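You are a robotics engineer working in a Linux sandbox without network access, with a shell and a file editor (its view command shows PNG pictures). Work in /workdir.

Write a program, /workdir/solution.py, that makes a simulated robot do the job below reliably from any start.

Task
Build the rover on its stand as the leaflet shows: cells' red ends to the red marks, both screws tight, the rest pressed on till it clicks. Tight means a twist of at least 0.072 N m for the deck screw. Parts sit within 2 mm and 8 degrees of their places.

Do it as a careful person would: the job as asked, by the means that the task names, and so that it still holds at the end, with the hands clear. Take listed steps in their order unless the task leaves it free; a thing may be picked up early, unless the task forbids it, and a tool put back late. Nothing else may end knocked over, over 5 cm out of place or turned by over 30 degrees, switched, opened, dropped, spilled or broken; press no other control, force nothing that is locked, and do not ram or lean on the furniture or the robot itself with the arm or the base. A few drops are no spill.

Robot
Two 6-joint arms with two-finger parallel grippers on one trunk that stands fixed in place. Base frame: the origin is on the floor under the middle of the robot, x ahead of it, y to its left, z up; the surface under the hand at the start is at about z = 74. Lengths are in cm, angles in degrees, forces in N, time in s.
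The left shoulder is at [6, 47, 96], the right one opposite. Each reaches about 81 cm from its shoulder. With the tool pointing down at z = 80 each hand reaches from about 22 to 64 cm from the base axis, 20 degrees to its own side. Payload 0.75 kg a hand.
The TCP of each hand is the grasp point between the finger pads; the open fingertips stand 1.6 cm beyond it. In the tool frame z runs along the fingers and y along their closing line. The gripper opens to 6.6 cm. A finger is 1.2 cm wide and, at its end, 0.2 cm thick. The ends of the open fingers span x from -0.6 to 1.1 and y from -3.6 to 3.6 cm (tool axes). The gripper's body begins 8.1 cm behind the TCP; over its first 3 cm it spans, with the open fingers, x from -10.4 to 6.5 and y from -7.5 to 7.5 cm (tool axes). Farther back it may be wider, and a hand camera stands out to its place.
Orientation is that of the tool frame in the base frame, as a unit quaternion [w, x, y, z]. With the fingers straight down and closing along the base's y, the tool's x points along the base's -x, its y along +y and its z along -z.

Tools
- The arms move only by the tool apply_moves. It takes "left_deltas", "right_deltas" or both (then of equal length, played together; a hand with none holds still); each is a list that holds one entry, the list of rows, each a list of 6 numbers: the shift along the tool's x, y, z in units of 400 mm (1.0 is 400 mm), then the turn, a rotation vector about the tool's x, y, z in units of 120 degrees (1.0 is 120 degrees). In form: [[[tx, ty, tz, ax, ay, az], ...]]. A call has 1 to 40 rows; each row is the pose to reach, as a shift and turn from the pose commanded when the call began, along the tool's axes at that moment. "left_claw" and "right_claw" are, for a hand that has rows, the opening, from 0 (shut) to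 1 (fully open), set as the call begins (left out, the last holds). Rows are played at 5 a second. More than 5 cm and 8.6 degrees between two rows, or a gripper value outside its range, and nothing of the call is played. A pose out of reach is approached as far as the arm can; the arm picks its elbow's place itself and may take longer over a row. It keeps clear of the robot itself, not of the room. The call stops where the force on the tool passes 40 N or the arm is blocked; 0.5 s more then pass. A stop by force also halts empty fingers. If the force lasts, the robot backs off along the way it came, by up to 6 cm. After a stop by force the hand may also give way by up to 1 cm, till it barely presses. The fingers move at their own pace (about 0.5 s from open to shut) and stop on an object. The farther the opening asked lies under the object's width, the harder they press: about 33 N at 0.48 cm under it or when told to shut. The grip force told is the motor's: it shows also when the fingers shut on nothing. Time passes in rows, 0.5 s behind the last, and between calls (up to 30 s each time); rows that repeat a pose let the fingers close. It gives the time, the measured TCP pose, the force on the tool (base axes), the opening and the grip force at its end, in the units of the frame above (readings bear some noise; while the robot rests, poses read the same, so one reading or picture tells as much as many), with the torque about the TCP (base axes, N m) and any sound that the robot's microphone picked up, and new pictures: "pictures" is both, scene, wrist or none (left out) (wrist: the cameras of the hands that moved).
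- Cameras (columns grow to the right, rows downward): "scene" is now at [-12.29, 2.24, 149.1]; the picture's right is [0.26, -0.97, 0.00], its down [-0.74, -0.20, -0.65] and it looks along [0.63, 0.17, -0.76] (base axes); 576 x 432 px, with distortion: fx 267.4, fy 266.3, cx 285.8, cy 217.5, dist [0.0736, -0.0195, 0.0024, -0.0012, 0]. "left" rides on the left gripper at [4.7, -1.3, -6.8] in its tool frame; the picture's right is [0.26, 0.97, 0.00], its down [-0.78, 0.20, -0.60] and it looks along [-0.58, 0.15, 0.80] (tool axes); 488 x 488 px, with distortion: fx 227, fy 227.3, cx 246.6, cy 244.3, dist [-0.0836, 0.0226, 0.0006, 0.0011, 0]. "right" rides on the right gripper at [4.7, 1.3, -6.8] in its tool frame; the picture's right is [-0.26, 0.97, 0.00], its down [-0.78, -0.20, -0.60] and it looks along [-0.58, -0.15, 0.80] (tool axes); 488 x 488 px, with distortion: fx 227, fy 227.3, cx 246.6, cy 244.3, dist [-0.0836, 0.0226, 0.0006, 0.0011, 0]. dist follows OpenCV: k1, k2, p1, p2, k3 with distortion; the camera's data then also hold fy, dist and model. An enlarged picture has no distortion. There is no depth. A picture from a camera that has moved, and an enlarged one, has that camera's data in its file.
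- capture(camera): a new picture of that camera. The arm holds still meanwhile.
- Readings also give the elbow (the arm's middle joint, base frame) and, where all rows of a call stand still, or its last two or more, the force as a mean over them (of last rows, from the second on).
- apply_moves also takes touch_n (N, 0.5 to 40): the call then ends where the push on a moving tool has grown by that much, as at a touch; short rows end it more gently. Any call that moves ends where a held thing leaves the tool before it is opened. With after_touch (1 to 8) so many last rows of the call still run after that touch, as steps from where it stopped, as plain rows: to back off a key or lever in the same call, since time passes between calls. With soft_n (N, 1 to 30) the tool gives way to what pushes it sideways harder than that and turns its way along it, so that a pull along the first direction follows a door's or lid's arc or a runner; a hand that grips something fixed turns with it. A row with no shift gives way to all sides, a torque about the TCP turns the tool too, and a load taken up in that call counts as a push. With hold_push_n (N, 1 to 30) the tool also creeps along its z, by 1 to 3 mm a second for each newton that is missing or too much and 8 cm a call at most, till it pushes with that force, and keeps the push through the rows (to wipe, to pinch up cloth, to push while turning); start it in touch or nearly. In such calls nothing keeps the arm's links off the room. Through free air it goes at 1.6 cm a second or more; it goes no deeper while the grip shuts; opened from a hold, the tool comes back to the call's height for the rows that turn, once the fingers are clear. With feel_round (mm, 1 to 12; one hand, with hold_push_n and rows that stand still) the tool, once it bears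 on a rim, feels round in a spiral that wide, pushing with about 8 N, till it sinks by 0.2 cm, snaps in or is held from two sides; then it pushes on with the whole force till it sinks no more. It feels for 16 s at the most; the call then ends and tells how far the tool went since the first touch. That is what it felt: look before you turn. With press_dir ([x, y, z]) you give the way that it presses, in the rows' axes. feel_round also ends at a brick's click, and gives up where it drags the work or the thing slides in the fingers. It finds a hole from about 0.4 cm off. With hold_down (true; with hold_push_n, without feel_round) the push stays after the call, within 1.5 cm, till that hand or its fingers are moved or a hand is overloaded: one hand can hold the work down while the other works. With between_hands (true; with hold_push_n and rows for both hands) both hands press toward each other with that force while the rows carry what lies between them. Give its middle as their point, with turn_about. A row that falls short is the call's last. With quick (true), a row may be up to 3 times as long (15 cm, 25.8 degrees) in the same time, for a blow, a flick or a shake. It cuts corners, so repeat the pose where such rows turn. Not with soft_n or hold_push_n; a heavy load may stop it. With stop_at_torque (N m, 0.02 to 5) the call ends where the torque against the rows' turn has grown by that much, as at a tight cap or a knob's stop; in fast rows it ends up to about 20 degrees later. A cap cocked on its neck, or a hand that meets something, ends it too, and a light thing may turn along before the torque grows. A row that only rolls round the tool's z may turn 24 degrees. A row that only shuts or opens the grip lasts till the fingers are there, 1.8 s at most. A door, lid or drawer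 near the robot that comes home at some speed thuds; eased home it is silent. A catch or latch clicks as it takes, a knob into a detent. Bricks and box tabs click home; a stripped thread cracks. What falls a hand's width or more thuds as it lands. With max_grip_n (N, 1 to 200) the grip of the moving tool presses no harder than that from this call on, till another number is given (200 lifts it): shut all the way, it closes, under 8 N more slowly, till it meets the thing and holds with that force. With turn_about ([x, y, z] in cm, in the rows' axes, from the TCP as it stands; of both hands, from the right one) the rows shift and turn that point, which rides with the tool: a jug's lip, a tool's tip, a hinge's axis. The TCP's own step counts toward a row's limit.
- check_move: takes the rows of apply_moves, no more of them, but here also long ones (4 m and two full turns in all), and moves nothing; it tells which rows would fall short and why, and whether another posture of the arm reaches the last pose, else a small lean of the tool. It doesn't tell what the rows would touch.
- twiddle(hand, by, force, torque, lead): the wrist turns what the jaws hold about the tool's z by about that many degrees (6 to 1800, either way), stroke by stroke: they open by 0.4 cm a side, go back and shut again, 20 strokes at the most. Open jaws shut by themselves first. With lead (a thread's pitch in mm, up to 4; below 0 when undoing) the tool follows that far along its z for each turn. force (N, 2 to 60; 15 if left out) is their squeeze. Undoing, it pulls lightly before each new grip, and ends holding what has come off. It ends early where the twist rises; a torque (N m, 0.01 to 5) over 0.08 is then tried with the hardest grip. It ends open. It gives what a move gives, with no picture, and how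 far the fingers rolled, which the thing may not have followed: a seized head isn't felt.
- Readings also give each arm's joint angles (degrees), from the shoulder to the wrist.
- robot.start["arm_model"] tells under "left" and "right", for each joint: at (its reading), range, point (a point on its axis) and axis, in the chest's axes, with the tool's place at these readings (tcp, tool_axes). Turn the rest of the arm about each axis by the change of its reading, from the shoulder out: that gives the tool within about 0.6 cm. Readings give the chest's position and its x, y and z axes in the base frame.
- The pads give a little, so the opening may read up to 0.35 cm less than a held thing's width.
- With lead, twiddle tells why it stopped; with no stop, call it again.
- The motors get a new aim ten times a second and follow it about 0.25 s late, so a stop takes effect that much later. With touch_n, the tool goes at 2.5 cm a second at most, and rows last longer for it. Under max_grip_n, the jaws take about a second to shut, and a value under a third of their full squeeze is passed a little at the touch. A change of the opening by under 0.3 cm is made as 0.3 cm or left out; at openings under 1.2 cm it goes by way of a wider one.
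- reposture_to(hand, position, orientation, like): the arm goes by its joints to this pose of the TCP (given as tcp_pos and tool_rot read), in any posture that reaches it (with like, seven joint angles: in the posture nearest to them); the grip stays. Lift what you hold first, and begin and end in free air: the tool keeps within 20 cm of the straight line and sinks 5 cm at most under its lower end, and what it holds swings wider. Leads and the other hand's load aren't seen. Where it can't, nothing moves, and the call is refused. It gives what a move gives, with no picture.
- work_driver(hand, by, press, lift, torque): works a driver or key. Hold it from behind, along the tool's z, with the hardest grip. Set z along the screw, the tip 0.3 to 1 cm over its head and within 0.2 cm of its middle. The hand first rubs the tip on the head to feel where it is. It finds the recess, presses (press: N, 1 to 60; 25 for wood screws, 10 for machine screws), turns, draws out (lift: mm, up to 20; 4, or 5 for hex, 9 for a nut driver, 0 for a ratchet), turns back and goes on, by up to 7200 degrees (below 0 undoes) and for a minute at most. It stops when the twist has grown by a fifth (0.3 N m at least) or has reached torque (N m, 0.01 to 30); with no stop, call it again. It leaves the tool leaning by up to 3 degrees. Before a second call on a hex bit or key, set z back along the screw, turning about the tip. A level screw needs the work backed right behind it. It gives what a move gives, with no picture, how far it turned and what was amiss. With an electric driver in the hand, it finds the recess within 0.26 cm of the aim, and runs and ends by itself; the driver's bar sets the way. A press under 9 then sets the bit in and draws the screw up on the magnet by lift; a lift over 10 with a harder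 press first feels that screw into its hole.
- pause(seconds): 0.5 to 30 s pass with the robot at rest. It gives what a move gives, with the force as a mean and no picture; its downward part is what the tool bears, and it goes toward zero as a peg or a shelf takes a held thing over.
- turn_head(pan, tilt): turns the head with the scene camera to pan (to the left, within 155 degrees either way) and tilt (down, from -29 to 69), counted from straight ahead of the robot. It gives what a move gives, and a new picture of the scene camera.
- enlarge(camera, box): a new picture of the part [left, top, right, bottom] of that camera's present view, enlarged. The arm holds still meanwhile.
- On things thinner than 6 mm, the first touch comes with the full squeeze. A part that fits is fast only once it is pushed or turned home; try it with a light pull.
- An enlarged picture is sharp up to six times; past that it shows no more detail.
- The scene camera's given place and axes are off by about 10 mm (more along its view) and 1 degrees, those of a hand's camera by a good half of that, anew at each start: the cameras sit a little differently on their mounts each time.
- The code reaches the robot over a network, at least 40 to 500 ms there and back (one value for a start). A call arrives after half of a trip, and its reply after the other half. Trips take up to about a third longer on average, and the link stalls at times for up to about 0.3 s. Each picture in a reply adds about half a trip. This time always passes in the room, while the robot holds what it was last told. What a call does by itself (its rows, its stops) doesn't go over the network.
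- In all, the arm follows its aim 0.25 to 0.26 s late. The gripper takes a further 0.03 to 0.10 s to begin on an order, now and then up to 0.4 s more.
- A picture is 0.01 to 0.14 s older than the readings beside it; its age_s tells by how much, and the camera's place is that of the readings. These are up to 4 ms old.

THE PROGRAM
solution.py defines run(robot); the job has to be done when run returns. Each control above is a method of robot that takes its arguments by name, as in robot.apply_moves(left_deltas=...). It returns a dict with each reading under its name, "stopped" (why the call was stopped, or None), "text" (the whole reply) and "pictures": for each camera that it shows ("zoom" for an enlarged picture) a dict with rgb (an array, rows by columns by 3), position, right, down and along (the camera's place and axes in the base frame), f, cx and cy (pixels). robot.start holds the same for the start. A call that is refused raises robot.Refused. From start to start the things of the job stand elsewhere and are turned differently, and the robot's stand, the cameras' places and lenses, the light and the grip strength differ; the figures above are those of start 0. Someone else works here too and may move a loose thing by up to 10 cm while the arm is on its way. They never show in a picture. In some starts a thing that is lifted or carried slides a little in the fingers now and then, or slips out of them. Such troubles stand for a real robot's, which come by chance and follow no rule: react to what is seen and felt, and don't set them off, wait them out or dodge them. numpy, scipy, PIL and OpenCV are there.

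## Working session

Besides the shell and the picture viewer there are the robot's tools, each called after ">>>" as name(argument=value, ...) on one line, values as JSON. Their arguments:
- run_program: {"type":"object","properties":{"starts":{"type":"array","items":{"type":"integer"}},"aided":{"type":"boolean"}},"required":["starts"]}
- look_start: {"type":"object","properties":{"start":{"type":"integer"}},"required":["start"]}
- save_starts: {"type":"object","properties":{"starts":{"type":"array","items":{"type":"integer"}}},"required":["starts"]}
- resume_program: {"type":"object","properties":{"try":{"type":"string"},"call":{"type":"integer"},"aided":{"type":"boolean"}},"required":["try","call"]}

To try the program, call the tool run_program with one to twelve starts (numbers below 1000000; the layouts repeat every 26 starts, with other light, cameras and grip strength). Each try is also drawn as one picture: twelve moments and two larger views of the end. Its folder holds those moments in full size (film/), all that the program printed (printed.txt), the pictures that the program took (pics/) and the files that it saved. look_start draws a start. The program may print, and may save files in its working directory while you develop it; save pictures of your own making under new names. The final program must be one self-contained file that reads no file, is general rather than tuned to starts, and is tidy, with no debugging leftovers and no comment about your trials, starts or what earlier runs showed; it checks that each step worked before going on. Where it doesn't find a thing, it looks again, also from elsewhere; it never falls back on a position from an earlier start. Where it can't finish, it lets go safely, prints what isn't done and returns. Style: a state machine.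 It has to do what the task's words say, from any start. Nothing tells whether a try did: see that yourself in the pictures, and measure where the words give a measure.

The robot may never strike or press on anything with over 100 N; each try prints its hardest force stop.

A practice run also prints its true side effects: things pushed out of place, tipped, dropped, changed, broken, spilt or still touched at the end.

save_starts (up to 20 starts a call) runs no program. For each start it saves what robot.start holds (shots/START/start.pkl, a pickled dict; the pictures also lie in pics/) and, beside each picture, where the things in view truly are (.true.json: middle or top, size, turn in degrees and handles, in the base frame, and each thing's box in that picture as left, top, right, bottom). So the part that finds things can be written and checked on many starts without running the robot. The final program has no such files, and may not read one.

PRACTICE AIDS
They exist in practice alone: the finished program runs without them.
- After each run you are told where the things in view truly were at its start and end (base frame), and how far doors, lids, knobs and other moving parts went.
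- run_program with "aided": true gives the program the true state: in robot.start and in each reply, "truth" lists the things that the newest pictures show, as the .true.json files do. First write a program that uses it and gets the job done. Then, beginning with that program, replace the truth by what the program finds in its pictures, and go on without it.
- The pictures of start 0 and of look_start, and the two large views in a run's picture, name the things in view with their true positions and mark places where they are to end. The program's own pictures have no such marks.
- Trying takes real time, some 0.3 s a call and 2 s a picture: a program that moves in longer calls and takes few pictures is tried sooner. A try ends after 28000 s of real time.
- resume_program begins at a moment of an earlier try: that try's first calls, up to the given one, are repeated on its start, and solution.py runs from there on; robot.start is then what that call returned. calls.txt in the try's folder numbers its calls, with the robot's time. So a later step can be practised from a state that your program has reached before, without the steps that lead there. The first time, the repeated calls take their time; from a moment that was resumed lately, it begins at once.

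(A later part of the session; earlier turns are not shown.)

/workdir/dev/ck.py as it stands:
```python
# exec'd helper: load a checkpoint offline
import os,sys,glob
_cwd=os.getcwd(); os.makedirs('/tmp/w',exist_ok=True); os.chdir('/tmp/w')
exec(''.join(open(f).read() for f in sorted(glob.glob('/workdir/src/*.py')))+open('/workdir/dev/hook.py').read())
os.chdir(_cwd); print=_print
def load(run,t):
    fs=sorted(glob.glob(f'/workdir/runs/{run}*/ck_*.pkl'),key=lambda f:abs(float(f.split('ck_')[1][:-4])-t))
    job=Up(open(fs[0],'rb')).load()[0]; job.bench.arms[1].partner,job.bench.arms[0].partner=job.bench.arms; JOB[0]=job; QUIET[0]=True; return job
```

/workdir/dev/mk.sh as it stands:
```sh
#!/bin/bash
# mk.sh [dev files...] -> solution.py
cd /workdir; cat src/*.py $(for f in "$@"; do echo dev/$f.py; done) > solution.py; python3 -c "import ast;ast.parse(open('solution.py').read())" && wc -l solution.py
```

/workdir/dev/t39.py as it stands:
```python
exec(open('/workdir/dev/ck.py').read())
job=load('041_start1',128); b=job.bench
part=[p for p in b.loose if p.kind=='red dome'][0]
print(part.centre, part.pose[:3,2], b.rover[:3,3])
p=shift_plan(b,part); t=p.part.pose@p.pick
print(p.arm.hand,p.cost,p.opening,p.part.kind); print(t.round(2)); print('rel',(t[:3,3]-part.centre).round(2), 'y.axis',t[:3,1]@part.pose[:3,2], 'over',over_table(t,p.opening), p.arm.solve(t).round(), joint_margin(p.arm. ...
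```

```bash
cd /workdir; sed -n 401,730p src/h_job.py; timeout 300 python3 dev/t39.py 2>&1 | tail -12
```

```text
                        aside = offset() - way * (offset() @ way)
                        advance(short)
                if gap() > caught:
                    break
            else:
                yield tips(0)
            left = gap()
            arm.relax()
            if abs(left - stroke) < 0.3:
                arm.touches(carried, middle, way, left - stroke)
            arm.slide(shift(*way * (gap() - stroke - 0.4)) @ arm.tips())

    def insert(self):
        """Brings the part into its seat, presses it home if it is one that clicks, and lets go."""
        bench, arm, part, seat, goal = self.bench, self.arm, self.arm.load, self.todo[0], self.plan.goal
        look = functools.partial(self.look_at_rover, arm, apply(goal, part.shape.hull))
        self.look_at_rover(arm, apply(bench.rover, bench.built.hull))
        firm = not seat.tips_rover or self.steady(goal @ inv(arm.held()), apply(goal, seat.spot), seat.burden)
        arm.heard = ""
        for tips in self.lower(goal, bench.rover[:3, :3] @ seat.way, seat.stroke, look,
                               Search(bench.rover[:3, :3] @ seat.way), 2 + self.watches):
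            if not (seat.clicks and firm) or self.press(seat, tips, apply(arm.held(), seat.spot), 0.2):
                break
        else:
            if self.watches < 2:
                return self.watch
            self.shunned.append(inv(arm.held()))
            self.plan = Shift(bench, part, arm)
            raise Trouble(f"the {part.kind} does not go into its place")
        part.pose, part.perched, self.placed = bench.rover @ seat.pose, True, part
        bench.loose.append(part)
        self.release(RELEASE_SLACK)
        if arm.heard.rfind("snap") > arm.heard.rfind("pop"):
            return self.advance
        return self.mend if "pop" in arm.heard and "snap" not in arm.heard else self.check

    def watch_load(self, points):
        """Has the other hand's camera look at some points of the load from two sides. Gives from how many it saw them."""
        bench, arm, helper, middle = self.bench, self.arm, self.arm.partner, points.mean(0)
        self.lift_off()
        postures = bench.viewpoints(helper, middle, (5, 8, 11), (20, 40, 55, 70))
        sights, seen_from = unit((helper.tips(postures) @ helper.mount)[:, :3, 3] - middle), []
        in_the_way = gaps(obstacles(arm, arm.joints)[:1] + bench.fitted, middle + np.arange(2, 14.0)[:, None, None] * sights)
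        costs = 3 * abs(sights[:, 2] - 0.5) + 2 * ramp(0.3 - in_the_way).sum(0) + 0.3 * bench.random.random(len(postures))
        for _ in range(min(4, len(postures))):
            alike = sum(abs(unit(sights[:, :2]) @ side) for side in seen_from)
            best = (costs + 2 * alike + np.linalg.norm(postures - helper.joints, axis=1) / 300).argmin()
            costs += np.exp(-np.linalg.norm(sights - sights[best], axis=1) / 0.2)
            bench.go(helper, postures[best])
            view = helper.camera.look(helper.eye(), points, 3)
            helper.shaken(bench.rover[:3, 3])
            if bench.see_rover(helper) and bench.see_rover(helper, view):
                view.eye = helper.eye()
                before = arm.tips() @ arm.held()
                seen_from += [unit(sights[best, :2])] if bench.watch_load(arm, view) else []
                note('  watch', len(seen_from), (step_to(before, arm.tips() @ arm.held(), apply(inv(before), middle)).reshape(2, 3) @ bench.rover[:3, :3]).ravel(), sights[best] @ bench.rover[:3, :3])
            if len(seen_from) == 2:
                break
        return len(seen_from)

    def watch(self):
        """Finds with the other hand's camera where the part really is: its own sees poorly how far off it is."""
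        bench, arm, seat, goal = self.bench, self.arm, self.todo[0], self.plan.goal
        self.watches += 1
        arm.slide(backed(goal @ inv(arm.held()), bench.rover[:3, :3] @ seat.way * (seat.stroke + 0.6)))
        self.look_at_rover(arm, apply(goal, arm.load.shape.hull))
        seen = self.sees_load()
        arm.carry(arm.load, arm.held(), WATCH_DOUBTS if seen else np.maximum(WATCH_DOUBTS, SLID_DOUBTS))
        if not self.watch_load(apply(arm.tips() @ arm.held(), arm.load.shape.hull)) and not seen:
            raise Trouble(f"the {seat.kind} can't be made out in the fingers")
        self.ease_off()
        return self.insert

    def shows_in_place(self, part):
        """Whether the camera of the hand at work shows a part at the next seat."""
        bench, goal = self.bench, self.bench.rover @ self.todo[0].pose
        view = self.look_at_rover(self.arm, apply(goal, part.shape.hull))
        fit = locate(view, part.shape, [goal], 0.7, (0.15, 0.15, 0.15, 3, 3, 3),
                     bench.hiding(self.arm) + drawn(bench.things([part])))
        note('  check', fit and (round(fit.score, 2), log6(inv(goal) @ fit.pose)))
        return fit and fit.score > 0.45 and path_lengths(np.array([goal, fit.pose]), 0.45, max(8, 14 / part.shape.radius))[0] < 1

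    def check(self):
        """Looks whether the part that was put in is in its place; if that doesn't show, looks again from elsewhere."""
        part = self.placed
        if norm(self.arm.tips()[:3, 3] - part.centre) > 11 or not self.shows_in_place(part):
            self.ease_off()
            if not self.face(part.centre, (9, 12)) or not self.shows_in_place(part):
                self.placed, part.inspected = None, False
                raise Trouble(f"the {part.kind} is not in its place")
        return self.poke if self.todo[0].clicks else self.advance

    def press_home(self, seat):
        """Presses on a part that is in its seat with shut fingertips. True if it clicks."""
        bench, way = self.bench, self.bench.rover[:3, :3] @ seat.way
        for spot in seat.pokes:
            self.ease_off()
            spot = apply(bench.rover @ seat.pose, np.array(spot))
            arm, tips = poking_pose(bench, seat, spot)
            if arm:
                bench.go(self.use(arm), arm.solve(backed(tips, 2 * way)), 0)
                if seat.tips_rover:
                    self.steady(tips, spot, seat.burden)
                arm.heard = ""
                self.land(arm, tips, way)
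                self.poking = tips
                self.press(seat, tips, np.zeros(3))
                arm.relax()
                arm.slide(backed(tips, 2.5 * way), MEDIUM)
                if "snap" in arm.heard:
                    return True
        return False

    def poke(self):
        """Presses the part home; if it won't click, it is taken out and put in anew."""
        seat = self.todo[0]
        if not self.press_home(seat):
            if self.failures < PATIENCE // 2:
                self.shunned.append(self.plan.grasp)
                self.placed.inspected, self.placed = False, None
                raise Trouble(f"the {seat.kind} has not clicked")
            self.undone.append(f"the {seat.kind} has not clicked")
        return self.advance

    def mend(self):
        """Presses the nearest part home again, as something has popped out of its catch."""
        fitted = [seat for seat in SEATS if seat.clicks and seat not in self.todo]
        seat = min(fitted, key=lambda seat: norm((seat.pose - self.todo[0].pose)[:3, 3]), default=None)
        if seat and not self.press_home(seat):
            self.undone.append(f"the {seat.kind} may have come loose")
        return self.check

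    def advance(self):
        seat = self.todo.pop(0)
        self.bench.loose.remove(self.placed)
        self.bench.add_to_rover(Thing(seat.kind, self.bench.rover @ seat.pose))
        self.slack_screws += self.bench.fitted[-1:] if seat.kind == "screw" else []
        self.failures, self.rounds, self.shunned, self.placed = 0, 0, [], None
        self.ease_off()
        return self.choose

    def take_driver(self):
        """Takes the driver out of its holder."""
        bench, driver = self.bench, self.bench.driver
        arm = self.face(driver.centre, (16, 20))
        if not arm or not bench.see_part(arm, driver, 2.5):
            raise Trouble("the driver is not where it was")
        bench.see_part(arm, bench.holder, 1.0)
        arm, grasp = driver_grasp(bench, [screw.pose[:3, 3] for screw in self.slack_screws])
        tips = driver.pose @ grasp
        bench.go(self.use(arm), arm.solve(backed(tips, 2 * way_in(tips))), FULL_OPENING)
        for share in (1, 0):
            if not bench.see_part(arm, driver, 1.0):
                raise Trouble("the driver is not where it was")
            bench.see_part(arm, bench.holder, 1.0)
            tips = driver.pose @ grasp
            arm.slide(backed(tips, share * way_in(tips)), MEDIUM)
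        arm.settle(tips, (0.1, 1))
        arm.set_opening(0)
        if abs(arm.opening - DRIVER_WIDTH) > 0.4:
            raise Trouble(f"the grip on the driver is {arm.opening} cm wide, which doesn't fit")
        arm.carry(driver, inv(grasp))
        arm.weight, self.grip_width = DRIVER_WEIGHT, arm.opening
        bench.fixtures.remove(driver)
        arm.slide(shift(0, 0, DRIVER_LIFT) @ arm.tips(), (0.8, 3))
        return self.choose

    def see_driver(self):
        """Finds how the driver sits in the fingers."""
        self.see_load()
        self.arm.carry(self.arm.load, self.arm.held(), GRIP_DOUBTS)
        self.bench.see_bit(self.arm)

    def draw_bit(self, rise):
        """Draws the bit up out of a screw's head; while it is wedged there, wriggles it under a light pull."""
        arm, start = self.arm, self.arm.tips()
        arm.relax()
        for radius in 2 * STIRS:
            arm.stir(shift(0, 0, 0.2) @ start, arm.held()[:3, 3], radius * normals(EZ), 8 * radius * EZ, 5 * EZ)
            note('  draw', radius, (arm.tips() - start)[:3, 3], arm.force)
            if (arm.tips() - start)[2, 3] > 0.3:
                break
        arm.slide(shift(0, 0, rise) @ start, free=False)
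        note('  drawn', rise, (arm.tips() - start)[:3, 3], arm.force)

    def drive(self):
        """Sets the bit in a screw's head and presses, which starts the driver, till its clutch clicks."""
        bench, arm, screw = self.bench, self.arm, self.slack_screws[0]
        head = apply(screw.pose, 0.41 * EZ)
        self.see_driver()
        goal, cost = driving_pose(bench, arm, inv(arm.held()), head)
        if cost == np.inf:
            self.failures += 1
            return self.return_driver

        def tips(height):
            return shift(*aside + height * EZ) @ goal @ inv(arm.held())

        def height():
            return (arm.tips() @ arm.held())[2, 3] - head[2]

        aside = bench.random.normal(0, 0.04 * self.failures, 3) * [1, 1, 0]
        bench.go(arm, arm.solve(tips(1.3)))
        arm.shaken(bench.rover[:3, 3])
        bench.see_rover(arm)
        self.see_driver()
        arm.settle(tips(1.0), (0.15, 0.7))
        self.watch_load(np.array([head, head + 3 * EZ]))
        self.steady(tips(-0.9), head, -15 * EZ)
        arm.settle(tips(0.35), (0.05, 0.5))
        arm.heard = ""
        arm.slide(tips(-0.2), CREEP, free=False)
        for before, force in zip((0,) + DRIVING_PUSHES, DRIVING_PUSHES):
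            clicked = "click" in arm.heard
            arm.push(tips(np.clip(height(), -1.0, 0)), -before * EZ, -force * EZ, arm.held()[:3, 3])
            report(self, force, goal)
            if clicked:
                break
        tight = "click" in arm.heard and height() < -0.1
        self.draw_bit(1.3 - height())
        self.ease_off()
        if not tight:
            raise Trouble("the driver has not tightened the screw")
        screw.pose = shift(0, 0, -SCREW_RISE) @ screw.pose
        self.slack_screws.pop(0)
        self.failures = 0
        return self.choose

    def return_driver(self):
        """Stands the driver back in its holder."""
        bench, arm, driver, holder = self.bench, self.arm, self.bench.driver, self.bench.holder
        depth = holder.shape.high[2] - IN_HOLDER[2, 3]

        def look():
            self.see_driver()
            bench.see_part(arm, holder, 1.0)
            goal[:3, 3] = (holder.pose @ IN_HOLDER)[:3, 3]

        goal = driver.pose.copy()
        self.see_driver()
        bench.go(arm, arm.solve(shift(0, 0, depth + 1.5) @ goal @ inv(arm.held())))
        look()
        if next(self.lower(goal, -EZ, depth, look, Search(-EZ, 2.5), 10), None) is None:
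            raise Trouble("the driver does not go into its holder")
        arm.weight = 0.0
        self.release(FULL_OPENING)
        bench.fixtures.append(driver)
        if not bench.see_part(arm, driver, 1.0):
            self.undone.append("the driver does not seem to stand in its holder")
        return self.choose

    def recover(self):
        """Gets the arms into a known state, clear of things."""
        bench, arm = self.bench, self.arm
        for some in bench.arms:
            if some is arm or not some.in_step:
                with contextlib.suppress(self.robot.Refused):
                    some.renew_aim()
        if arm.load and arm.opening < max(self.grip_width - 0.6, 0.12):
            arm.load.pose = arm.tips() @ arm.held()
            self.lose(arm.load)
            arm.carry(None)
        if arm.load and bench.room(arm, arm.joints) < 0.5:
            arm.slide(shift(0, 0, 2) @ arm.tips())
        elif not arm.load and bench.fitted and bench.room(arm, arm.joints) < 1.5:
            self.release(PICK_SLACK)
        self.ease_off()
        if bench.askew is not None and self.failures < PATIENCE:
            return self.reseat
        if arm.load and arm.load is not bench.driver:
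            if self.plan.width and self.failures % 2 and self.failures < PATIENCE:
                return self.carry
            self.plan = Shift(bench, arm.load, arm)
            if self.plan.cost < np.inf:
                return self.set_down
            raise Trouble(f"there is no place to put the {arm.load.kind} down")
        return self.choose if bench.calibrated or self.failures >= PATIENCE else self.survey

    def reseat(self):
        """Drags the rover off the fence of its stand, on which it has come to ride."""
        bench, tipped, self.bench.askew = self.bench, self.bench.askew, None
        downhill, spots = unit(tipped[:3, 2] * [1, 1, 0]), apply(tipped @ inv(bench.rover), holding_spots(bench))
        if self.arm.load:
            bench.go(self.arm, self.arm.solve(shift(0, 0, 4) @ self.arm.tips()))
        else:
            bench.park(self.arm)
        things = bench.things() + obstacles(self.arm, self.arm.joints) * bool(self.arm.load)
        _, arm, tips, _ = pressing_pose([arm for arm in bench.arms if not arm.load], holding_spots(bench),
                                        (spots.mean(0) - spots) @ downhill, -EZ, things)
        if not arm:
            raise Trouble("there is no way to set the rover straight")
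        tips = shift(*apply(tipped @ inv(bench.rover), tips[:3, 3]) - tips[:3, 3]) @ tips
        bench.go(arm, arm.solve(backed(tips, -2 * EZ)), 0)
        arm.settle(backed(tips, -0.8 * EZ), (0.1, 1))
        arm.slide(tips, CREEP, free=False)
        arm.push(tips, 0 * EZ, -5 * EZ, np.zeros(3))
        for distance in (0.3, 0.6):
            arm.push(shift(*distance * downhill) @ tips, -5 * EZ, 2 * downhill - 5 * EZ, np.zeros(3))
            note('  drag', (arm.tips() - tips)[:3, 3], downhill, apply(inv(bench.rover), tips[:3, 3]))
        arm.relax()
        arm.slide(shift(0, 0, 2) @ arm.tips(), MEDIUM)
        self.look_at_rover(arm, apply(bench.rover, bench.built.hull))
        return self.recover

    def finish(self):
        """Makes sure that the rover sits straight on its stand, and takes the hands away."""
        bench = self.bench
        if self.failures < PATIENCE and self.face(bench.rover[:3, 3], (16, 20)):
            self.look_at_rover(self.arm, apply(bench.rover, bench.built.hull))
        for arm in self.bench.arms:
            self.bench.park(arm)


def run(robot):
    Job(robot).run()
[60.8  -4.75 74.65] [-0.95  0.3   0.  ] [47.2  -6.38 76.8 ]
right 15.440853991198297 2.966165343198881 red dome
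[[-0.83 -0.18  0.53 60.63]
 [-0.08  0.97  0.21 -4.52]
 [-0.55  0.14 -0.82 74.5 ]
 [ 0.    0.    0.    1.  ]]
rel [-0.17  0.23 -0.15] y.axis 0.4639825214489763 over 0.0030629925847307504 [ 41.  69.  38. -16.  43.  41.] 0.5738422989023775
```

```bash
cd /workdir; dev/mk.sh hook e20
```

```text
2966 solution.py
```

>>> resume_program(try="041_start2", call=405)

```text
start 2: the program ran to its end; ended at 1413 s after 239 calls; force stops 0; side effects: none; picture: runs/042_start2/film.png
truly, at the start (base frame, cm): gear motor middle [49.7, 15.5, 75.1], turned -153.0 degrees; gear motor middle [43.5, -8.4, 75.1], turned -170.0 degrees; battery cell middle [41.6, 21.2, 74.9], turned 0.0 degrees; battery cell middle [51.6, 34.2, 74.9], turned -129.0 degrees; rover deck middle [42.0, -16.9, 76.0], turned -94.0 degrees; motor clip middle [34.1, 2.1, 74.6], turned -39.0 degrees; motor clip middle [60.3, 0.5, 74.6], turned 22.0 degrees; front bumper middle [51.6, 41.2, 74.8], turned 173.0 degrees; deck screw middle [34.3, -34.0, 74.3], turned -167.0 degrees; rover controller middle [60.6, 27.1, 74.8], turned -88.0 degrees; motor shield middle [35.6, 32.7, 74.9], turned 78.0 degrees; sonar sensor middle [59.9, 10.8, 74.7], turned 52.0 degrees; lamp dome middle [72.4, -28.6, 74.6], turned 104.0 degrees; lamp dome middle [36.1, 7.2, 74.6], turned 12.0 degrees; rover antenna middle [35.4, 41.5, 74.8], turned -34.0 degrees; rover wheel middle [58.7, 19.1, 77.0], turned -178.0 degrees
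truly, at the end (base frame, cm): gear motor middle [51.4, 8.2, 77.9], turned 179.0 degrees; gear motor middle [51.3, -0.4, 77.9], turned 179.0 degrees; battery cell middle [43.3, 4.0, 77.7], turned -92.0 degrees; battery cell middle [46.4, 3.9, 77.7], turned 88.0 degrees; rover deck middle [42.0, -16.9, 76.0], turned -94.0 degrees; motor clip middle [49.6, 7.5, 78.2], turned 89.0 degrees; front bumper middle [40.5, 4.1, 77.6], turned -91.0 degrees; deck screw middle [34.3, -34.0, 74.3], turned -167.0 degrees; rover controller middle [60.6, 27.1, 74.8], turned -88.0 degrees; motor shield middle [35.6, 32.7, 74.9], turned 78.0 degrees; sonar sensor middle [59.9, 10.8, 74.7], turned 52.0 degrees; lamp dome middle [36.1, 7.2, 74.6], turned 12.0 degrees; rover antenna middle [35.4, 41.5, 74.8], turned -34.0 degrees; rover wheel middle [58.7, 19.1, 77.0], turned -178.0 degrees; rover wheel middle [33.7, -26.1, 76.6], turned 60.0 degrees; rover chassis middle [47.7, 3.9, 78.1], turned -91.0 degrees
poke: the bumper has not clicked
insert: the right arm did not get where it was sent
poke: the bumper has not clicked
insert: the rover sits askew on its stand
```

>>> resume_program(try="041_start3", call=333)

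```text
start 3: the program ran to its end; ended at 1796 s after 320 calls; force stops 1, the hardest at 40 N; side effects: none; picture: runs/043_start3/film.png
truly, at the start (base frame, cm): gear motor middle [35.0, -3.4, 75.1], turned 161.0 degrees; gear motor middle [35.8, -15.5, 75.1], turned -177.0 degrees; battery cell middle [35.3, 15.3, 74.9], turned -166.0 degrees; battery cell middle [63.8, 29.5, 74.9], turned 37.0 degrees; rover deck middle [48.9, -27.1, 75.7], turned -90.0 degrees; motor clip middle [54.9, 25.3, 74.6], turned -140.0 degrees; motor clip middle [44.9, -18.6, 74.6], turned 54.0 degrees; front bumper middle [54.4, 16.6, 74.8], turned 31.0 degrees; deck screw middle [35.3, -32.8, 74.4], turned -46.0 degrees; deck screw middle [31.1, -21.3, 74.3], turned -120.0 degrees; rover controller middle [36.6, 28.5, 74.8], turned 150.0 degrees; motor shield middle [48.0, 31.0, 74.9], turned -137.0 degrees; sonar sensor middle [64.9, 16.5, 74.7], turned 67.0 degrees; lamp dome middle [51.6, -14.9, 74.6], turned -34.0 degrees; lamp dome middle [47.8, -37.7, 74.6], turned 23.0 degrees; rover antenna middle [61.5, 1.4, 74.8], turned -41.0 degrees
truly, at the end (base frame, cm): gear motor middle [50.5, -0.1, 78.3], turned -173.0 degrees; gear motor middle [51.6, -8.6, 77.9], turned -173.0 degrees; battery cell middle [46.2, -5.0, 78.0], turned 97.0 degrees; battery cell middle [43.0, -5.4, 78.1], turned -83.0 degrees; rover deck middle [48.9, -27.1, 75.7], turned -90.0 degrees; motor clip middle [48.9, -1.0, 78.5], turned 97.0 degrees; motor clip middle [49.7, -8.2, 78.2], turned 97.0 degrees; front bumper middle [34.3, -26.6, 74.8], turned 51.0 degrees; deck screw middle [35.3, -32.9, 74.3], turned -96.0 degrees; deck screw middle [31.1, -21.3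, 74.3], turned -120.0 degrees; rover controller middle [36.6, 28.5, 74.8], turned 150.0 degrees; motor shield middle [48.0, 31.0, 74.9], turned -137.0 degrees; sonar sensor middle [64.9, 16.5, 74.7], turned 67.0 degrees; lamp dome middle [51.6, -14.9, 74.6], turned -34.0 degrees; lamp dome middle [47.8, -37.7, 74.6], turned 23.0 degrees; rover antenna middle [28.7, -6.0, 74.3], turned -42.0 degrees
insert: the left arm was stopped: stopped in row 3 (left hand): the fo
insert: the rover can't be made out
insert: the rover can't be made out
insert: the rover can't be made out
insert: the rover can't be made out
insert: the rover can't be made out
insert: the rover can't be made out
insert: the rover can't be made out
insert: the rover can't be made out
insert: the rover can't be made out
```

```bash
cd /workdir; ls runs | tail -5
```

```text
041_start1
041_start2
041_start3
042_start2
043_start3
```

```bash
cd /workdir; cat dev/n.sh dev/b.sh; grep -v "^   #" runs/042_start2/notes.txt | cut -c1-200 | head -120
```

```text
#!/bin/bash
# n.sh RUN [from-pattern [to-pattern]] : brief notes ; P=1 keeps picture lines
f=$(ls -d /workdir/runs/$1*|head -1)/notes.txt
sed -E 's/ +/ /g; s/\[ /[/g; s/ \]/]/g; s/([0-9])\. /\1 /g; s/([0-9])\.\]/\1]/g; s/\b0\./\./g; s/ w[0-9]+ / /; s/array//; s/np.float[0-9]+//; s/Trouble//' $f | sed -n "/${2:-.}/,/${3:-ZZZ}/p" | { [ -n "$P" ] && cat || grep -v '^ #'; } | grep -v '^choose\|^carry t\|^check t\|^recover t\|^set_down t' | sed -E 's/^CK call /CK/' | sed -E "s/ F \[[^]]*\]//; s/apply_moves //; s/ direct True//" | cut -c1-130 | awk '/^(pick|hunt|poke)/{printf "\n"} {printf "%s;",$0}'; echo
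#!/bin/bash
# b.sh RUN [from [to]] : very brief notes
/workdir/dev/n.sh "$@" | sed -E 's/ R (aim|[0-9.]+)( \[[^]]*\])?: m / /g; s/ #[0-9]+//g' | cut -c1-${W:-600}
resumed /workdir/runs/041_start2/ck_899.9.pkl 900.0 [array([ 0.  ,  0.  , -0.01]), array([-0.01, -0.03,  0.  ])]
CK call 405
choose t0 w311 bumper
pick t0 w312 bumper left cost 7.5 direct True bumper tilt 0>0 w0.625 at [51. 42. 75.]
carry t917 w318 bumper
insert t923 w321 bumper
  hold 19 [ 3.97 -0.86  0.32] 40
 R aim [0 0 0]: m [ -7   3 136] 0.3 F [-1  2 -6]  #8
 R 0.5: m [-4 -3 71] 0.2 F [-4  5  4]  #8
 R 0: m [ 8  6 23] 0.4 F [ 2 -2 10]  #8
 R 8: m [ 9  6 11] 0.6 F [ 2 -5 14]  #8
 R 13: m [9 7 7] 0.7 F [-5  3 16]  #8
 R 16: m [10 11  6] 0.8 F [-4 -1 22]  #8
 R 16: m [ 6 11  3] 0.9 F [ 0 -4 26]  #8
 R 20: m [ 6 12  1] 1.0 F [ 2 -7 28]  #8
check t973 w353 bumper
  check (np.float64(0.84), array([ 0.  ,  0.13,  0.18,  5.55, -0.15,  0.14]))
poke t973 w354 bumper
  !! Trouble('the bumper has not clicked')
recover t973 w354 bumper
CK call 452
choose t987 w359 bumper
pick t989 w370 bumper left cost 14.0 direct True bumper tilt 15>0 w0.625 at [40.  4. 78.]
carry t1024 w381 bumper
insert t1027 w384 bumper
  hold 19 [ 4.23 -1.15  0.33] 50
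   > 471 apply_moves right hand out of reach, approached as far as the arm can: row 21 (row 21: the arm can't take that pose from this posture; short by 2.7 cm and 3.0 degrees)
  !! Trouble('the right arm did not get where it was sent')
recover t1043 w395 bumper
set_down t1052 w400 bumper
CK call 483
choose t1065 w406 bumper
pick t1065 w413 bumper left cost 10.7 direct True bumper tilt 10>10 w0.625 at [53. 42. 75.]
carry t1087 w420 bumper
insert t1093 w423 bumper
  hold 19 [ 3.97 -0.86  0.32] 40
 R aim [0 0 0]: m [  7   2 124] 0.3 F [-8  9  2]  #25
 R 0.5: m [-3 -6 76] 0.2 F [-6  6  5]  #25
 R stir0.07: m [-1  0 46] 0.2 F [-6  6  1]  #25
 R 0.5: m [-3  1 44] 0.0 F [ 6 -5 -5]  #25
 R 0: m [ 2  0 17] 0.4 F [-6  6  8]  #25
 R 8: m [4 4 7] 0.5 F [ 3 -6 18]  #25
 R 13: m [3 5 4] 0.7 F [ 3 -7 17]  #25
 R 16: m [4 2 3] 0.9 F [-2 -4 20]  #25
 R 16: m [5 3 0] 0.7 F [  6 -11  25]  #25
 R 20: m [ 6  4 -1] 0.7 F [  8 -13  28]  #25
check t1153 w462 bumper
  check (np.float64(0.61), array([  0.01,  -0.4 ,   0.12, -13.43,   0.34,   0.03]))
  check (np.float64(0.81), array([-0.07, -0.09,  0.25, -4.97,  0.87,  0.7 ]))
poke t1165 w468 bumper
  !! Trouble('the bumper has not clicked')
recover t1165 w468 bumper
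CK call 534
choose t1166 w469 bumper
pick t1168 w476 bumper left cost 16.4 direct True bumper tilt 14>10 w0.625 at [40.  4. 78.]
carry t1193 w486 bumper
insert t1196 w488 bumper
  !! Trouble('the rover sits askew on its stand')
recover t1196 w489 bumper
reseat t1198 w490 bumper
  drag [-0.16 -0.22 -0.09] [-1.   -0.04  0.  ] [ 3.89 -0.8   0.44]
  drag [-0.22 -0.22 -0.07] [-1.   -0.04  0.  ] [ 3.89 -0.8   0.44]
recover t1219 w502 bumper
set_down t1230 w508 bumper
CK call 569
choose t1246 w515 bumper
pick t1246 w521 bumper left cost 50.1 direct False bumper tilt 41>60 w1.4 at [53. 42. 75.]
carry t1277 w531 bumper
set_down t1277 w531 bumper
CK call 588
choose t1295 w540 bumper
pick t1295 w546 bumper left cost 26.4 direct False bumper tilt 50>40 w1.4 at [52. 34. 75.]
carry t1317 w553 bumper
set_down t1317 w554 bumper
CK call 606
choose t1331 w560 bumper
pick t1331 w567 bumper left cost 12.1 direct True bumper tilt 10>10 w0.625 at [53. 42. 75.]
carry t1358 w575 bumper
insert t1364 w580 bumper
  hold 19 [ 4.11 -1.09  0.33] 50
 R aim [0 0 0]: m [ -1   0 126] 0.1 F [ 13 -16  -4]  #56
 R 0.5: m [-6 -2 38] 0.1 F [-9 12  1]  #56
 R 0: m [-1  2  3] 0.2 F [-7  9  7]  #56
 R 8: m [ 1  4 -5] 0.3 F [  6 -11  17]  #56
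   > 638 apply_moves heard: snap
 R 13: m [ -3   2 -13] 0.3 F [ 5 -9 20] snap #56
```

View /workdir/runs/042_start2/film.png

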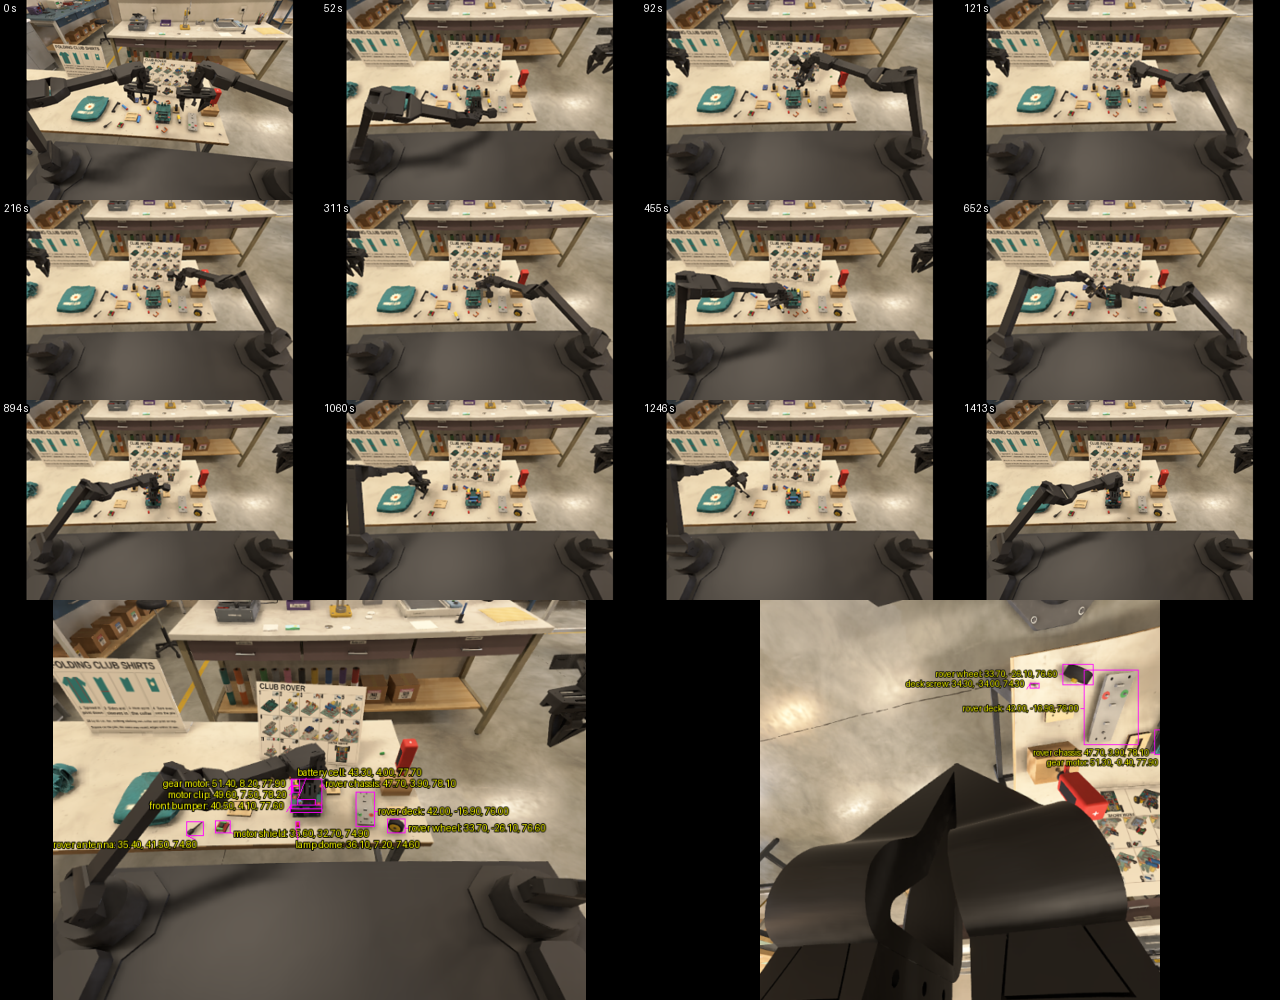

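```bash
cd /workdir; grep -v "^   #" runs/043_start3/notes.txt | cut -c1-220 | head -70; cat src/e_arm.py | sed -n 95,300p
```

```text
resumed /workdir/runs/041_start3/ck_921.4.pkl 921.9 [array([ 0.01,  0.02, -0.01]), array([-0.02,  0.  , -0.03])]
CK call 333
choose t0 w296 bumper
pick t0 w311 bumper left cost 9.2 direct True bumper tilt 10>10 w0.625 at [57. 15. 75.]
carry t971 w325 bumper
insert t979 w330 bumper
  hold 19 [ 3.97 -0.87  0.32] 40
 R aim [0 0 0]: m [ 21   6 224] 0.8 F [-16  22   5]  #7
 R 0.5: m [-16 -21  -5] 0.8 F [-3  4 14]  #7
   > 366 apply_moves stopped in row 3 (left hand): the force on the tool passed its limit at 40 N (the readings are from after the stop); the commanded pose is now the measured one
  !! Trouble('the left arm was stopped: stopped in row 3 (left hand): the force on the tool passed its limit at 40 N (the readings are from after the stop); the commanded pose is now the measured one')
recover t1023 w359 bumper
carry t1040 w369 bumper
set_down t1040 w373 bumper
CK call 380
choose t1060 w383 bumper
pick t1060 w388 bumper right cost 9.8 direct True bumper tilt 0>0 w0.625 at [35.  2. 75.]
carry t1090 w397 bumper
insert t1098 w401 bumper
  !! Trouble("the rover can't be made out")
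recover t1098 w406 bumper
set_down t1105 w408 bumper
CK call 401
choose t1122 w415 bumper
pick t1122 w420 bumper right cost 44.9 direct False bumper tilt 41>60 w1.4 at [ 36. -28.  75.]
carry t1151 w426 bumper
set_down t1151 w427 bumper
CK call 419
choose t1169 w433 bumper
pick t1169 w436 bumper right cost 24.7 direct False bumper tilt 40>50 w1.4 at [ 34. -15.  75.]
carry t1195 w442 bumper
set_down t1195 w443 bumper
CK call 435
choose t1215 w450 bumper
pick t1215 w455 bumper right cost 9.8 direct True bumper tilt 0>0 w0.625 at [ 41. -20.  75.]
carry t1242 w461 bumper
insert t1255 w467 bumper
  !! Trouble("the rover can't be made out")
recover t1255 w471 bumper
carry t1262 w472 bumper
insert t1264 w474 bumper
  !! Trouble("the rover can't be made out")
recover t1264 w479 bumper
set_down t1272 w480 bumper
CK call 463
choose t1288 w486 bumper
pick t1288 w491 bumper right cost 44.9 direct False bumper tilt 41>60 w1.4 at [ 36. -28.  75.]
carry t1315 w500 bumper
set_down t1315 w501 bumper
CK call 480
choose t1332 w509 bumper
pick t1332 w513 bumper right cost 24.7 direct False bumper tilt 40>50 w1.4 at [ 34. -15.  75.]
carry t1365 w524 bumper
set_down t1365 w525 bumper
CK call 499
choose t1385 w536 bumper
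pick t1385 w540 bumper right cost 9.8 direct True bumper tilt 0>0 w0.625 at [ 41. -20.  75.]
carry t1412 w549 bumper
insert t1425 w556 bumper
  !! Trouble("the rover can't be made out")
recover t1425 w562 bumper
carry t1431 w563 bumper
insert t1434 w566 bumper
  !! Trouble("the rover can't be made out")
recover t1434 w571 bumper
set_down t1441 w572 bumper
CK call 527
choose t1457 w580 bumper
pick t1457 w585 bumper right cost 44.9 direct False bumper tilt 41>60 w1.4 at [ 36. -28.  75.]
carry t1482 w593 bumper
        weights = 1 / np.repeat([0.012, 0.06], 3)
        slopes = rates(functools.partial(forward, self.hand), rough, np.zeros(3)) * weights[:, None]
        left_over = step_to(forward(self.hand, rough), self.reading, np.zeros(3)) * weights
        joints = rough + np.linalg.solve(slopes.T @ slopes + np.eye(6) / 0.03 ** 2, slopes.T @ left_over)
        if self.joints is not None:
            self.forget(np.exp(-norm(joints - self.joints) / 60))
        self.joints = joints

    def forget(self, kept):
        """What was left over at one place holds less at another."""
        fade = np.ones(len(self.state))
        fade[LOCAL] = kept
        self.state = self.state * fade
        self.doubt = self.doubt * np.outer(fade, fade) + np.diag(DOUBTS.ravel() ** 2 * (1 - fade ** 2))

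    def shaken(self, point):
        """The work, to which the arm's base is reckoned, may have slid a little about a point."""
        arm = SHOULDER[self.hand] - point
        ways = np.array([(0.1, 0, 0, 0, 0, 0), (0, 0.1, 0, 0, 0, 0), np.r_[np.radians(np.cross(EZ, arm)), EZ] * 0.6])
        self.doubt[np.ix_(BASE, BASE)] += ways.T @ ways

    def carry(self, load, seat=np.eye(4), doubts=np.zeros(6)):
        """Notes what the fingers hold, where, and how well that is known."""
        self.load, self.seat = load, seat
        self.state[GRIP] = self.doubt[GRIP] = self.doubt[:, GRIP] = 0
        self.doubt[GRIP, GRIP] = np.square(doubts)

    def base(self, state):
        return nudged(np.eye(4), SHOULDER[self.hand], state[BASE])

    def tips(self, joints=None, state=None):
        joints, state = self.joints if joints is None else joints, self.state if state is None else state
        return self.base(state) @ forward(self.hand, joints + state[ZEROS]) @ TIPS @ exp6(state[LOCAL])

    def solve(self, tips):
        """The joints for poses of the fingertips; NaN out of reach."""
        return inverse(self.hand, inv(self.base(self.state)) @ tips @ inv(TIPS @ exp6(self.state[LOCAL]))) - self.state[ZEROS]

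    def lens(self, state):
        return self.mount @ exp6(state[MOUNT])

    def eye(self, state=None):
        state = self.state if state is None else state
        return self.tips(None, state) @ self.lens(state)

    def held(self, state=None):
        """The pose of the load in the frame of the fingertips."""
        return nudged(self.seat, np.zeros(3), (self.state if state is None else state)[GRIP])

    def spread(self, predict, point):
        slopes = rates(predict, self.state, point)
        return slopes @ self.doubt @ slopes.T

    def learn(self, predict, seen, information, point, floor=(0.01, 0.1)):
        """Takes in that a pose, which depends on the state, was seen."""
        slopes = rates(predict, self.state, point)
        noise = np.linalg.inv(information + 1e-4 * np.eye(6)) + np.diag(np.repeat(floor, 3) ** 2)
        gain = np.linalg.solve(slopes @ self.doubt @ slopes.T + noise, slopes @ self.doubt).T
        self.state = self.state + gain @ step_to(predict(self.state), seen, point)
        self.doubt = self.doubt - gain @ slopes @ self.doubt

    def touches(self, predict, point, way, short):
        """Takes in that a point of a pose has met something, though it seemed to be short of it along a way."""
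        seen = predict(self.state)
        information = np.zeros((6, 6))
        information[:3, :3] = np.outer(way, way) / 0.04 ** 2
        self.learn(predict, shift(*way * short) @ seen, information, point)

    def fingers(self):
        """The fingers as (shape, pose) pairs."""
        return [(Shape(solids), self.tips()) for solids in finger_solids(self.opening)]

    def hiding(self):
        """The fingers and their load as (shape, pose) pairs."""
        return self.fingers() + ([(self.load.shape, self.tips() @ self.held())] if self.load else [])

    def spheres(self, joints, opening=None, loaded=True):
        """Centres (..., n, 3) and radii of spheres that cover the arm and its load."""
        tips, (elbow, wrist) = self.tips(joints), links(self.hand, joints)[:2]
        centres, radii = hand_spheres(tips, self.opening if opening is None else opening)
        limbs = [wrist + (elbow - wrist) * share for share in np.linspace(0, 1, 7)]
        limbs += [elbow + (SHOULDER[self.hand] - elbow) * share for share in (0.17, 0.34)]
        load = apply(self.held(), self.load.shape.hull) if self.load and loaded else np.zeros((0, 3))
        load = load @ np.swapaxes(tips[..., :3, :3], -1, -2) + tips[..., None, :3, 3]
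        return (np.concatenate([centres, np.stack(limbs, -2), load], -2),
                np.r_[radii, np.full(len(limbs), 4.0), np.zeros(load.shape[-2])])

    def yielding(self, joints, force, point=np.zeros(3)):
        """How far the aims have to lie beyond the joints to give a force at a point of the fingertips' frame."""
        return joint_torques(self.hand, joints, apply(TIPS, point), force) / STIFFNESS

    def aims(self, joints, ways):
        """The aims that bring the motors to these joints as they turn these ways."""
        lever = joint_torques(self.hand, joints, HAND_MIDDLE, EZ)
        return (joints + self.bias + BIAS_RATE * lever + (self.band + BAND_RATE * abs(lever)) * ways
                + self.yielding(joints, self.weight * EZ))

    def note_lags(self, aim, ways, travel):
        """Learns from where the motors came to rest after a move through free air."""
        miss = aim - self.aims(self.joints, ways)
        if abs(miss).max() > 4:
            self.in_step = False
            raise Trouble(f"the {self.hand} arm did not get where it was sent")
        usual = np.clip(miss, -SCATTER, SCATTER)
        self.bias += (0.8 * (miss - usual) + (0.15 if travel > 5 else 0.3) * usual) * abs(ways)
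        self.band = np.clip(self.band + 0.05 * usual * ways, 0.6 * BAND, 1.5 * BAND)

    def play(self, aims, opening=None, **options):
        """Sends tool poses as rows."""
        steps = np.concatenate([self.aim[None], aims])
        parts = np.ceil(path_lengths(steps, 4.9, 8.4) + 1e-6).astype(int)
        aims = np.concatenate([between(a, b, n + 1)[1:] for a, b, n in zip(steps, steps[1:], parts)])
        if opening is not None:
            self.shut = opening == 0
            options[self.hand + "_claw"] = float(np.clip(opening / FULL_OPENING, 0, 1))
        for some in np.array_split(aims, -(-len(aims) // 40)):
            rows = [(log6(inv(self.aim) @ t) / np.repeat([40, 120], 3)).tolist() for t in some]
            reply = self.robot.apply_moves(**{self.hand + "_deltas": [rows]}, **options)
            self.read(reply)
            self.partner.read(reply)
            self.aim = some[-1]
            if reply["stopped"]:
                for arm in (self, self.partner):
                    arm.aim, arm.in_step = arm.idle_aim(), False
                raise Trouble(f"the {self.hand} arm was stopped: {reply['stopped']}")

    def paced(self, path, pace):
        """Joints for the rows along a path, with a gentle start and end."""
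        lengths = np.maximum(path_lengths(forward(self.hand, path), *pace), abs(np.diff(path, axis=0)).max(1) / 10)
        along = np.r_[0, np.cumsum(lengths + 1e-9)]
        marks = along[-1] - np.array([0.5, 0.15, 0])
        if marks[0] > 0.6:
            marks = np.r_[np.linspace(0.4, marks[0], int(np.ceil(marks[0] - 0.4)) + 1)[:-1], marks]
        return np.transpose([np.interp(marks[marks > 0], along, column) for column in path.T])

    def follow(self, paths, pace=FAST, opening=None, free=True, yields=0):
        """Moves along paths of joints, making up for the motors' friction."""
        before = self.joints
        rows = np.vstack([self.paced(path, pace) for path in paths])
        ways = np.tanh(np.diff(np.vstack([before, rows]), axis=0) / 0.004)
        aims = self.aims(np.vstack([before, rows, rows[[-1, -1]]]), np.vstack([0.7 * ways[0], ways, ways[[-1, -1]]]))
        self.play(forward(self.hand, aims + yields), opening)
        if free:
            steady = ways[-1] * (ways[-3:] * ways[-1] > 0.8).all(0)
            self.note_lags(aims[-1], steady, norm(self.joints - before))

    def line(self, goal, start=None):
        """The joints on the straight way of the fingertips to a pose."""
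        start = self.tips() if start is None else start
        path = self.solve(between(start, goal, int(path_lengths(np.array([start, goal]), 0.5, 2)[0]) + 3))
        if joint_margin(path).min() < -2:
            raise Trouble(f"the {self.hand} arm can't reach")
        return path

    def slide(self, goal, pace=SLOW, **options):
        self.follow([self.line(goal)], pace, **options)

    def settle(self, goal, within=(0.06, 0.5)):
        """Brings the fingertips to a pose close by, until the motors read it."""
        for _ in range(4):
            if path_lengths(np.array([self.tips(), goal]), *within)[0] < 1:
                break
            self.slide(goal)

    def push(self, goal, first, last, point, rows=4):
        """With the fingertips held up near a pose, changes the force that a point of their frame gives."""
        joints = self.solve(goal)
        yields = self.yielding(joints, np.linspace(first, last, rows + 1)[[*range(1, rows + 1), -1]], point)
        self.play(forward(self.hand, self.aims(joints, np.tanh(yields / 0.2)) + yields))

    def stir(self, middle, point, across, twist, force):
        """Moves a point of the fingertips' frame once round an ellipse and twists to and fro, while it gives a force."""
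        angles = np.linspace(0, 2 * np.pi, 17)
        steps = np.c_[np.c_[np.cos(angles), np.sin(angles)] @ across, np.outer(np.sin(2 * angles), twist)]
        path = self.solve(np.array([nudged(middle, apply(middle, point), step) for step in steps]))
        self.follow([np.vstack([self.joints, path])], STIRRING, free=False, yields=self.yielding(self.joints, force, point))

    def idle_aim(self):
        return forward(self.hand, self.aims(self.joints, np.zeros(6)))

    def relax(self):
        """Takes back any push."""
        self.play(np.array([self.idle_aim()] * 2))

    def set_opening(self, opening, **options):
        self.play(np.array([self.aim] * 4), opening, **options)

    def grip(self):
        """Shuts the fingers softly, so that nothing is flicked away, and then firmly."""
        for force in (6, 200):
            self.set_opening(0, max_grip_n=force)

    def renew_aim(self):
        """Gives the arm an aim that is known outright: to stay where it is."""
        self.bias = BIAS.copy()
        aim = self.idle_aim()
        x, y, z, w = Rotation.from_matrix(aim[:3, :3]).as_quat().tolist()
        self.read(self.robot.reposture_to(hand=self.hand, position=aim[:3, 3].tolist(), orientation=[w, x, y, z],
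                                          like=np.insert(self.joints, 2, 0).tolist()))
        self.aim, self.in_step = aim, True
```

```bash
cd /workdir; cat dev/ck.py; sed -n '333,368p' runs/043_start3/calls.txt | cut -c1-170; head -30 runs/043_start3/torque.txt | awk '{printf "%s |", $1; for(i=2;i<=7;i++) printf " %.1f", $i-$(i+6); printf " |"; for(i=8;i<=16;i++) printf " %.0f",$i; print ""}'
```

```text
# exec'd helper: load a checkpoint offline
import os,sys,glob
_cwd=os.getcwd(); os.makedirs('/tmp/w',exist_ok=True); os.chdir('/tmp/w')
exec(''.join(open(f).read() for f in sorted(glob.glob('/workdir/src/*.py')))+open('/workdir/dev/hook.py').read())
os.chdir(_cwd); print=_print
def load(run,t):
    fs=sorted(glob.glob(f'/workdir/runs/{run}*/ck_*.pkl'),key=lambda f:abs(float(f.split('ck_')[1][:-4])-t))
    job=Up(open(fs[0],'rb')).load()[0]; job.bench.arms[1].partner,job.bench.arms[0].partner=job.bench.arms; JOB[0]=job; QUIET[0]=True; return job
333 921.9 s enlarge
334 943.1 s apply_moves
335 947.9 s apply_moves
336 948.4 s enlarge
337 951.3 s apply_moves
338 951.8 s enlarge
339 954.9 s apply_moves
340 957.1 s apply_moves
341 959.4 s apply_moves
342 961.6 s apply_moves
343 963.6 s apply_moves
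344 966.0 s apply_moves
345 967.8 s apply_moves
346 970.6 s apply_moves
347 971.1 s enlarge
348 978.7 s apply_moves
349 979.2 s enlarge
350 980.1 s enlarge
351 991.7 s apply_moves
352 992.2 s enlarge
353 995.4 s apply_moves
354 997.5 s apply_moves
355 999.5 s apply_moves
356 1001.5 s apply_moves
357 1004.1 s apply_moves
358 1006.1 s apply_moves
359 1008.4 s apply_moves
360 1008.9 s enlarge
361 1011.6 s apply_moves
362 1013.9 s apply_moves
363 1016.3 s apply_moves
364 1018.5 s apply_moves
365 1021.7 s apply_moves
366 1023.3 s apply_moves
367 1024.5 s reposture_to
368 1025.7 s reposture_to
1 | -0.5 -1.6 -0.6 0.2 -0.2 -0.3 | -6 -17 97 -0 101 -6 2 1 -6
0 | 0.2 -0.1 -1.3 -0.2 0.4 0.2 | 35 52 57 -7 67 70 -12 9 1
0 | -0.1 -0.0 -1.1 -0.1 -0.0 -0.2 | 35 55 55 -7 65 70 -11 7 3
0 | 0.1 -0.2 -0.7 -0.1 0.3 0.1 | 35 57 55 -7 63 70 -3 2 3
0 | 0.1 -1.4 -0.4 -0.2 0.1 0.1 | 35 57 55 -7 64 70 8 -5 -1
0 | 0.1 -2.7 -0.2 -0.2 -0.5 0.4 | 35 57 54 -7 64 70 4 -3 -5
0 | 0.1 -0.3 -0.4 -0.2 0.3 0.4 | 35 57 55 -7 64 70 0 -0 4
0 | 0.1 -3.0 -0.3 -0.3 -0.3 0.4 | 35 57 54 -7 64 70 5 -3 -5
0 | 0.1 -2.9 -0.3 0.1 0.1 0.1 | 35 57 54 -8 64 70 6 -5 -1
0 | 0.0 -2.8 -0.3 0.1 0.1 0.1 | 35 57 54 -8 64 70 6 -4 1
0 | -0.0 -3.2 -0.6 0.1 0.2 -0.3 | 35 55 54 -8 67 70 1 -0 -6
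0 | 0.1 -0.6 -0.9 -0.0 0.3 -0.0 | 55 67 24 9 81 -35 4 -5 1
1 | 0.3 -0.6 -0.3 0.6 -0.3 -0.1 | 28 45 81 50 55 77 -10 -6 3
1 | 0.3 -0.4 0.1 0.3 -0.3 -0.2 | 28 46 81 51 54 75 4 1 3
1 | 0.2 -0.4 -0.8 -0.0 -0.1 -0.0 | 28 46 81 51 54 75 -9 -5 2
1 | 0.2 -2.8 -0.4 0.2 -0.0 -0.4 | 28 46 81 51 54 76 -3 -2 -5
1 | -0.1 -2.7 0.2 0.2 -0.1 0.1 | 28 46 81 51 54 75 10 7 -4
1 | 0.1 -0.3 -0.6 0.1 -0.3 0.1 | 28 47 81 51 54 74 -5 -4 6
1 | 0.0 2.5 1.1 -1.8 -0.8 0.1 | 28 47 81 51 54 74 1 0 28
0 | -0.2 0.1 -1.2 0.3 0.3 -0.3 | 55 69 22 10 81 -36 0 -1 3
0 | -0.1 0.5 -1.2 0.4 0.5 -0.2 | 55 69 21 10 81 -36 -0 1 4
0 | 0.0 1.0 -1.5 0.1 0.7 0.1 | 55 69 22 10 81 -36 -13 18 4
0 | 0.0 1.3 -1.6 0.1 0.7 0.1 | 55 69 21 10 81 -36 -9 13 3
0 | 0.0 1.9 -1.2 0.2 0.2 0.0 | 55 69 21 10 81 -36 -16 22 5
0 | -0.1 2.0 -2.3 -0.1 0.9 0.9 | 55 69 24 10 79 -37 -3 4 14
0 | 0.2 0.4 0.5 0.1 -0.8 -0.3 | 54 68 18 10 85 -36 -4 6 5
1 | 0.0 -1.5 -0.3 0.2 0.1 0.0 | 28 46 81 52 54 74 1 -1 -1
1 | -0.1 -2.8 -0.1 0.5 0.1 -0.1 | 28 44 81 51 55 77 5 4 -5
1 | 0.1 -1.7 -0.3 -0.1 0.2 -0.4 | -7 -17 96 0 101 -6 4 -1 -2
0 | 0.2 -0.4 0.3 -0.5 -0.3 0.6 | 60 44 76 -3 58 84 1 -1 2
```

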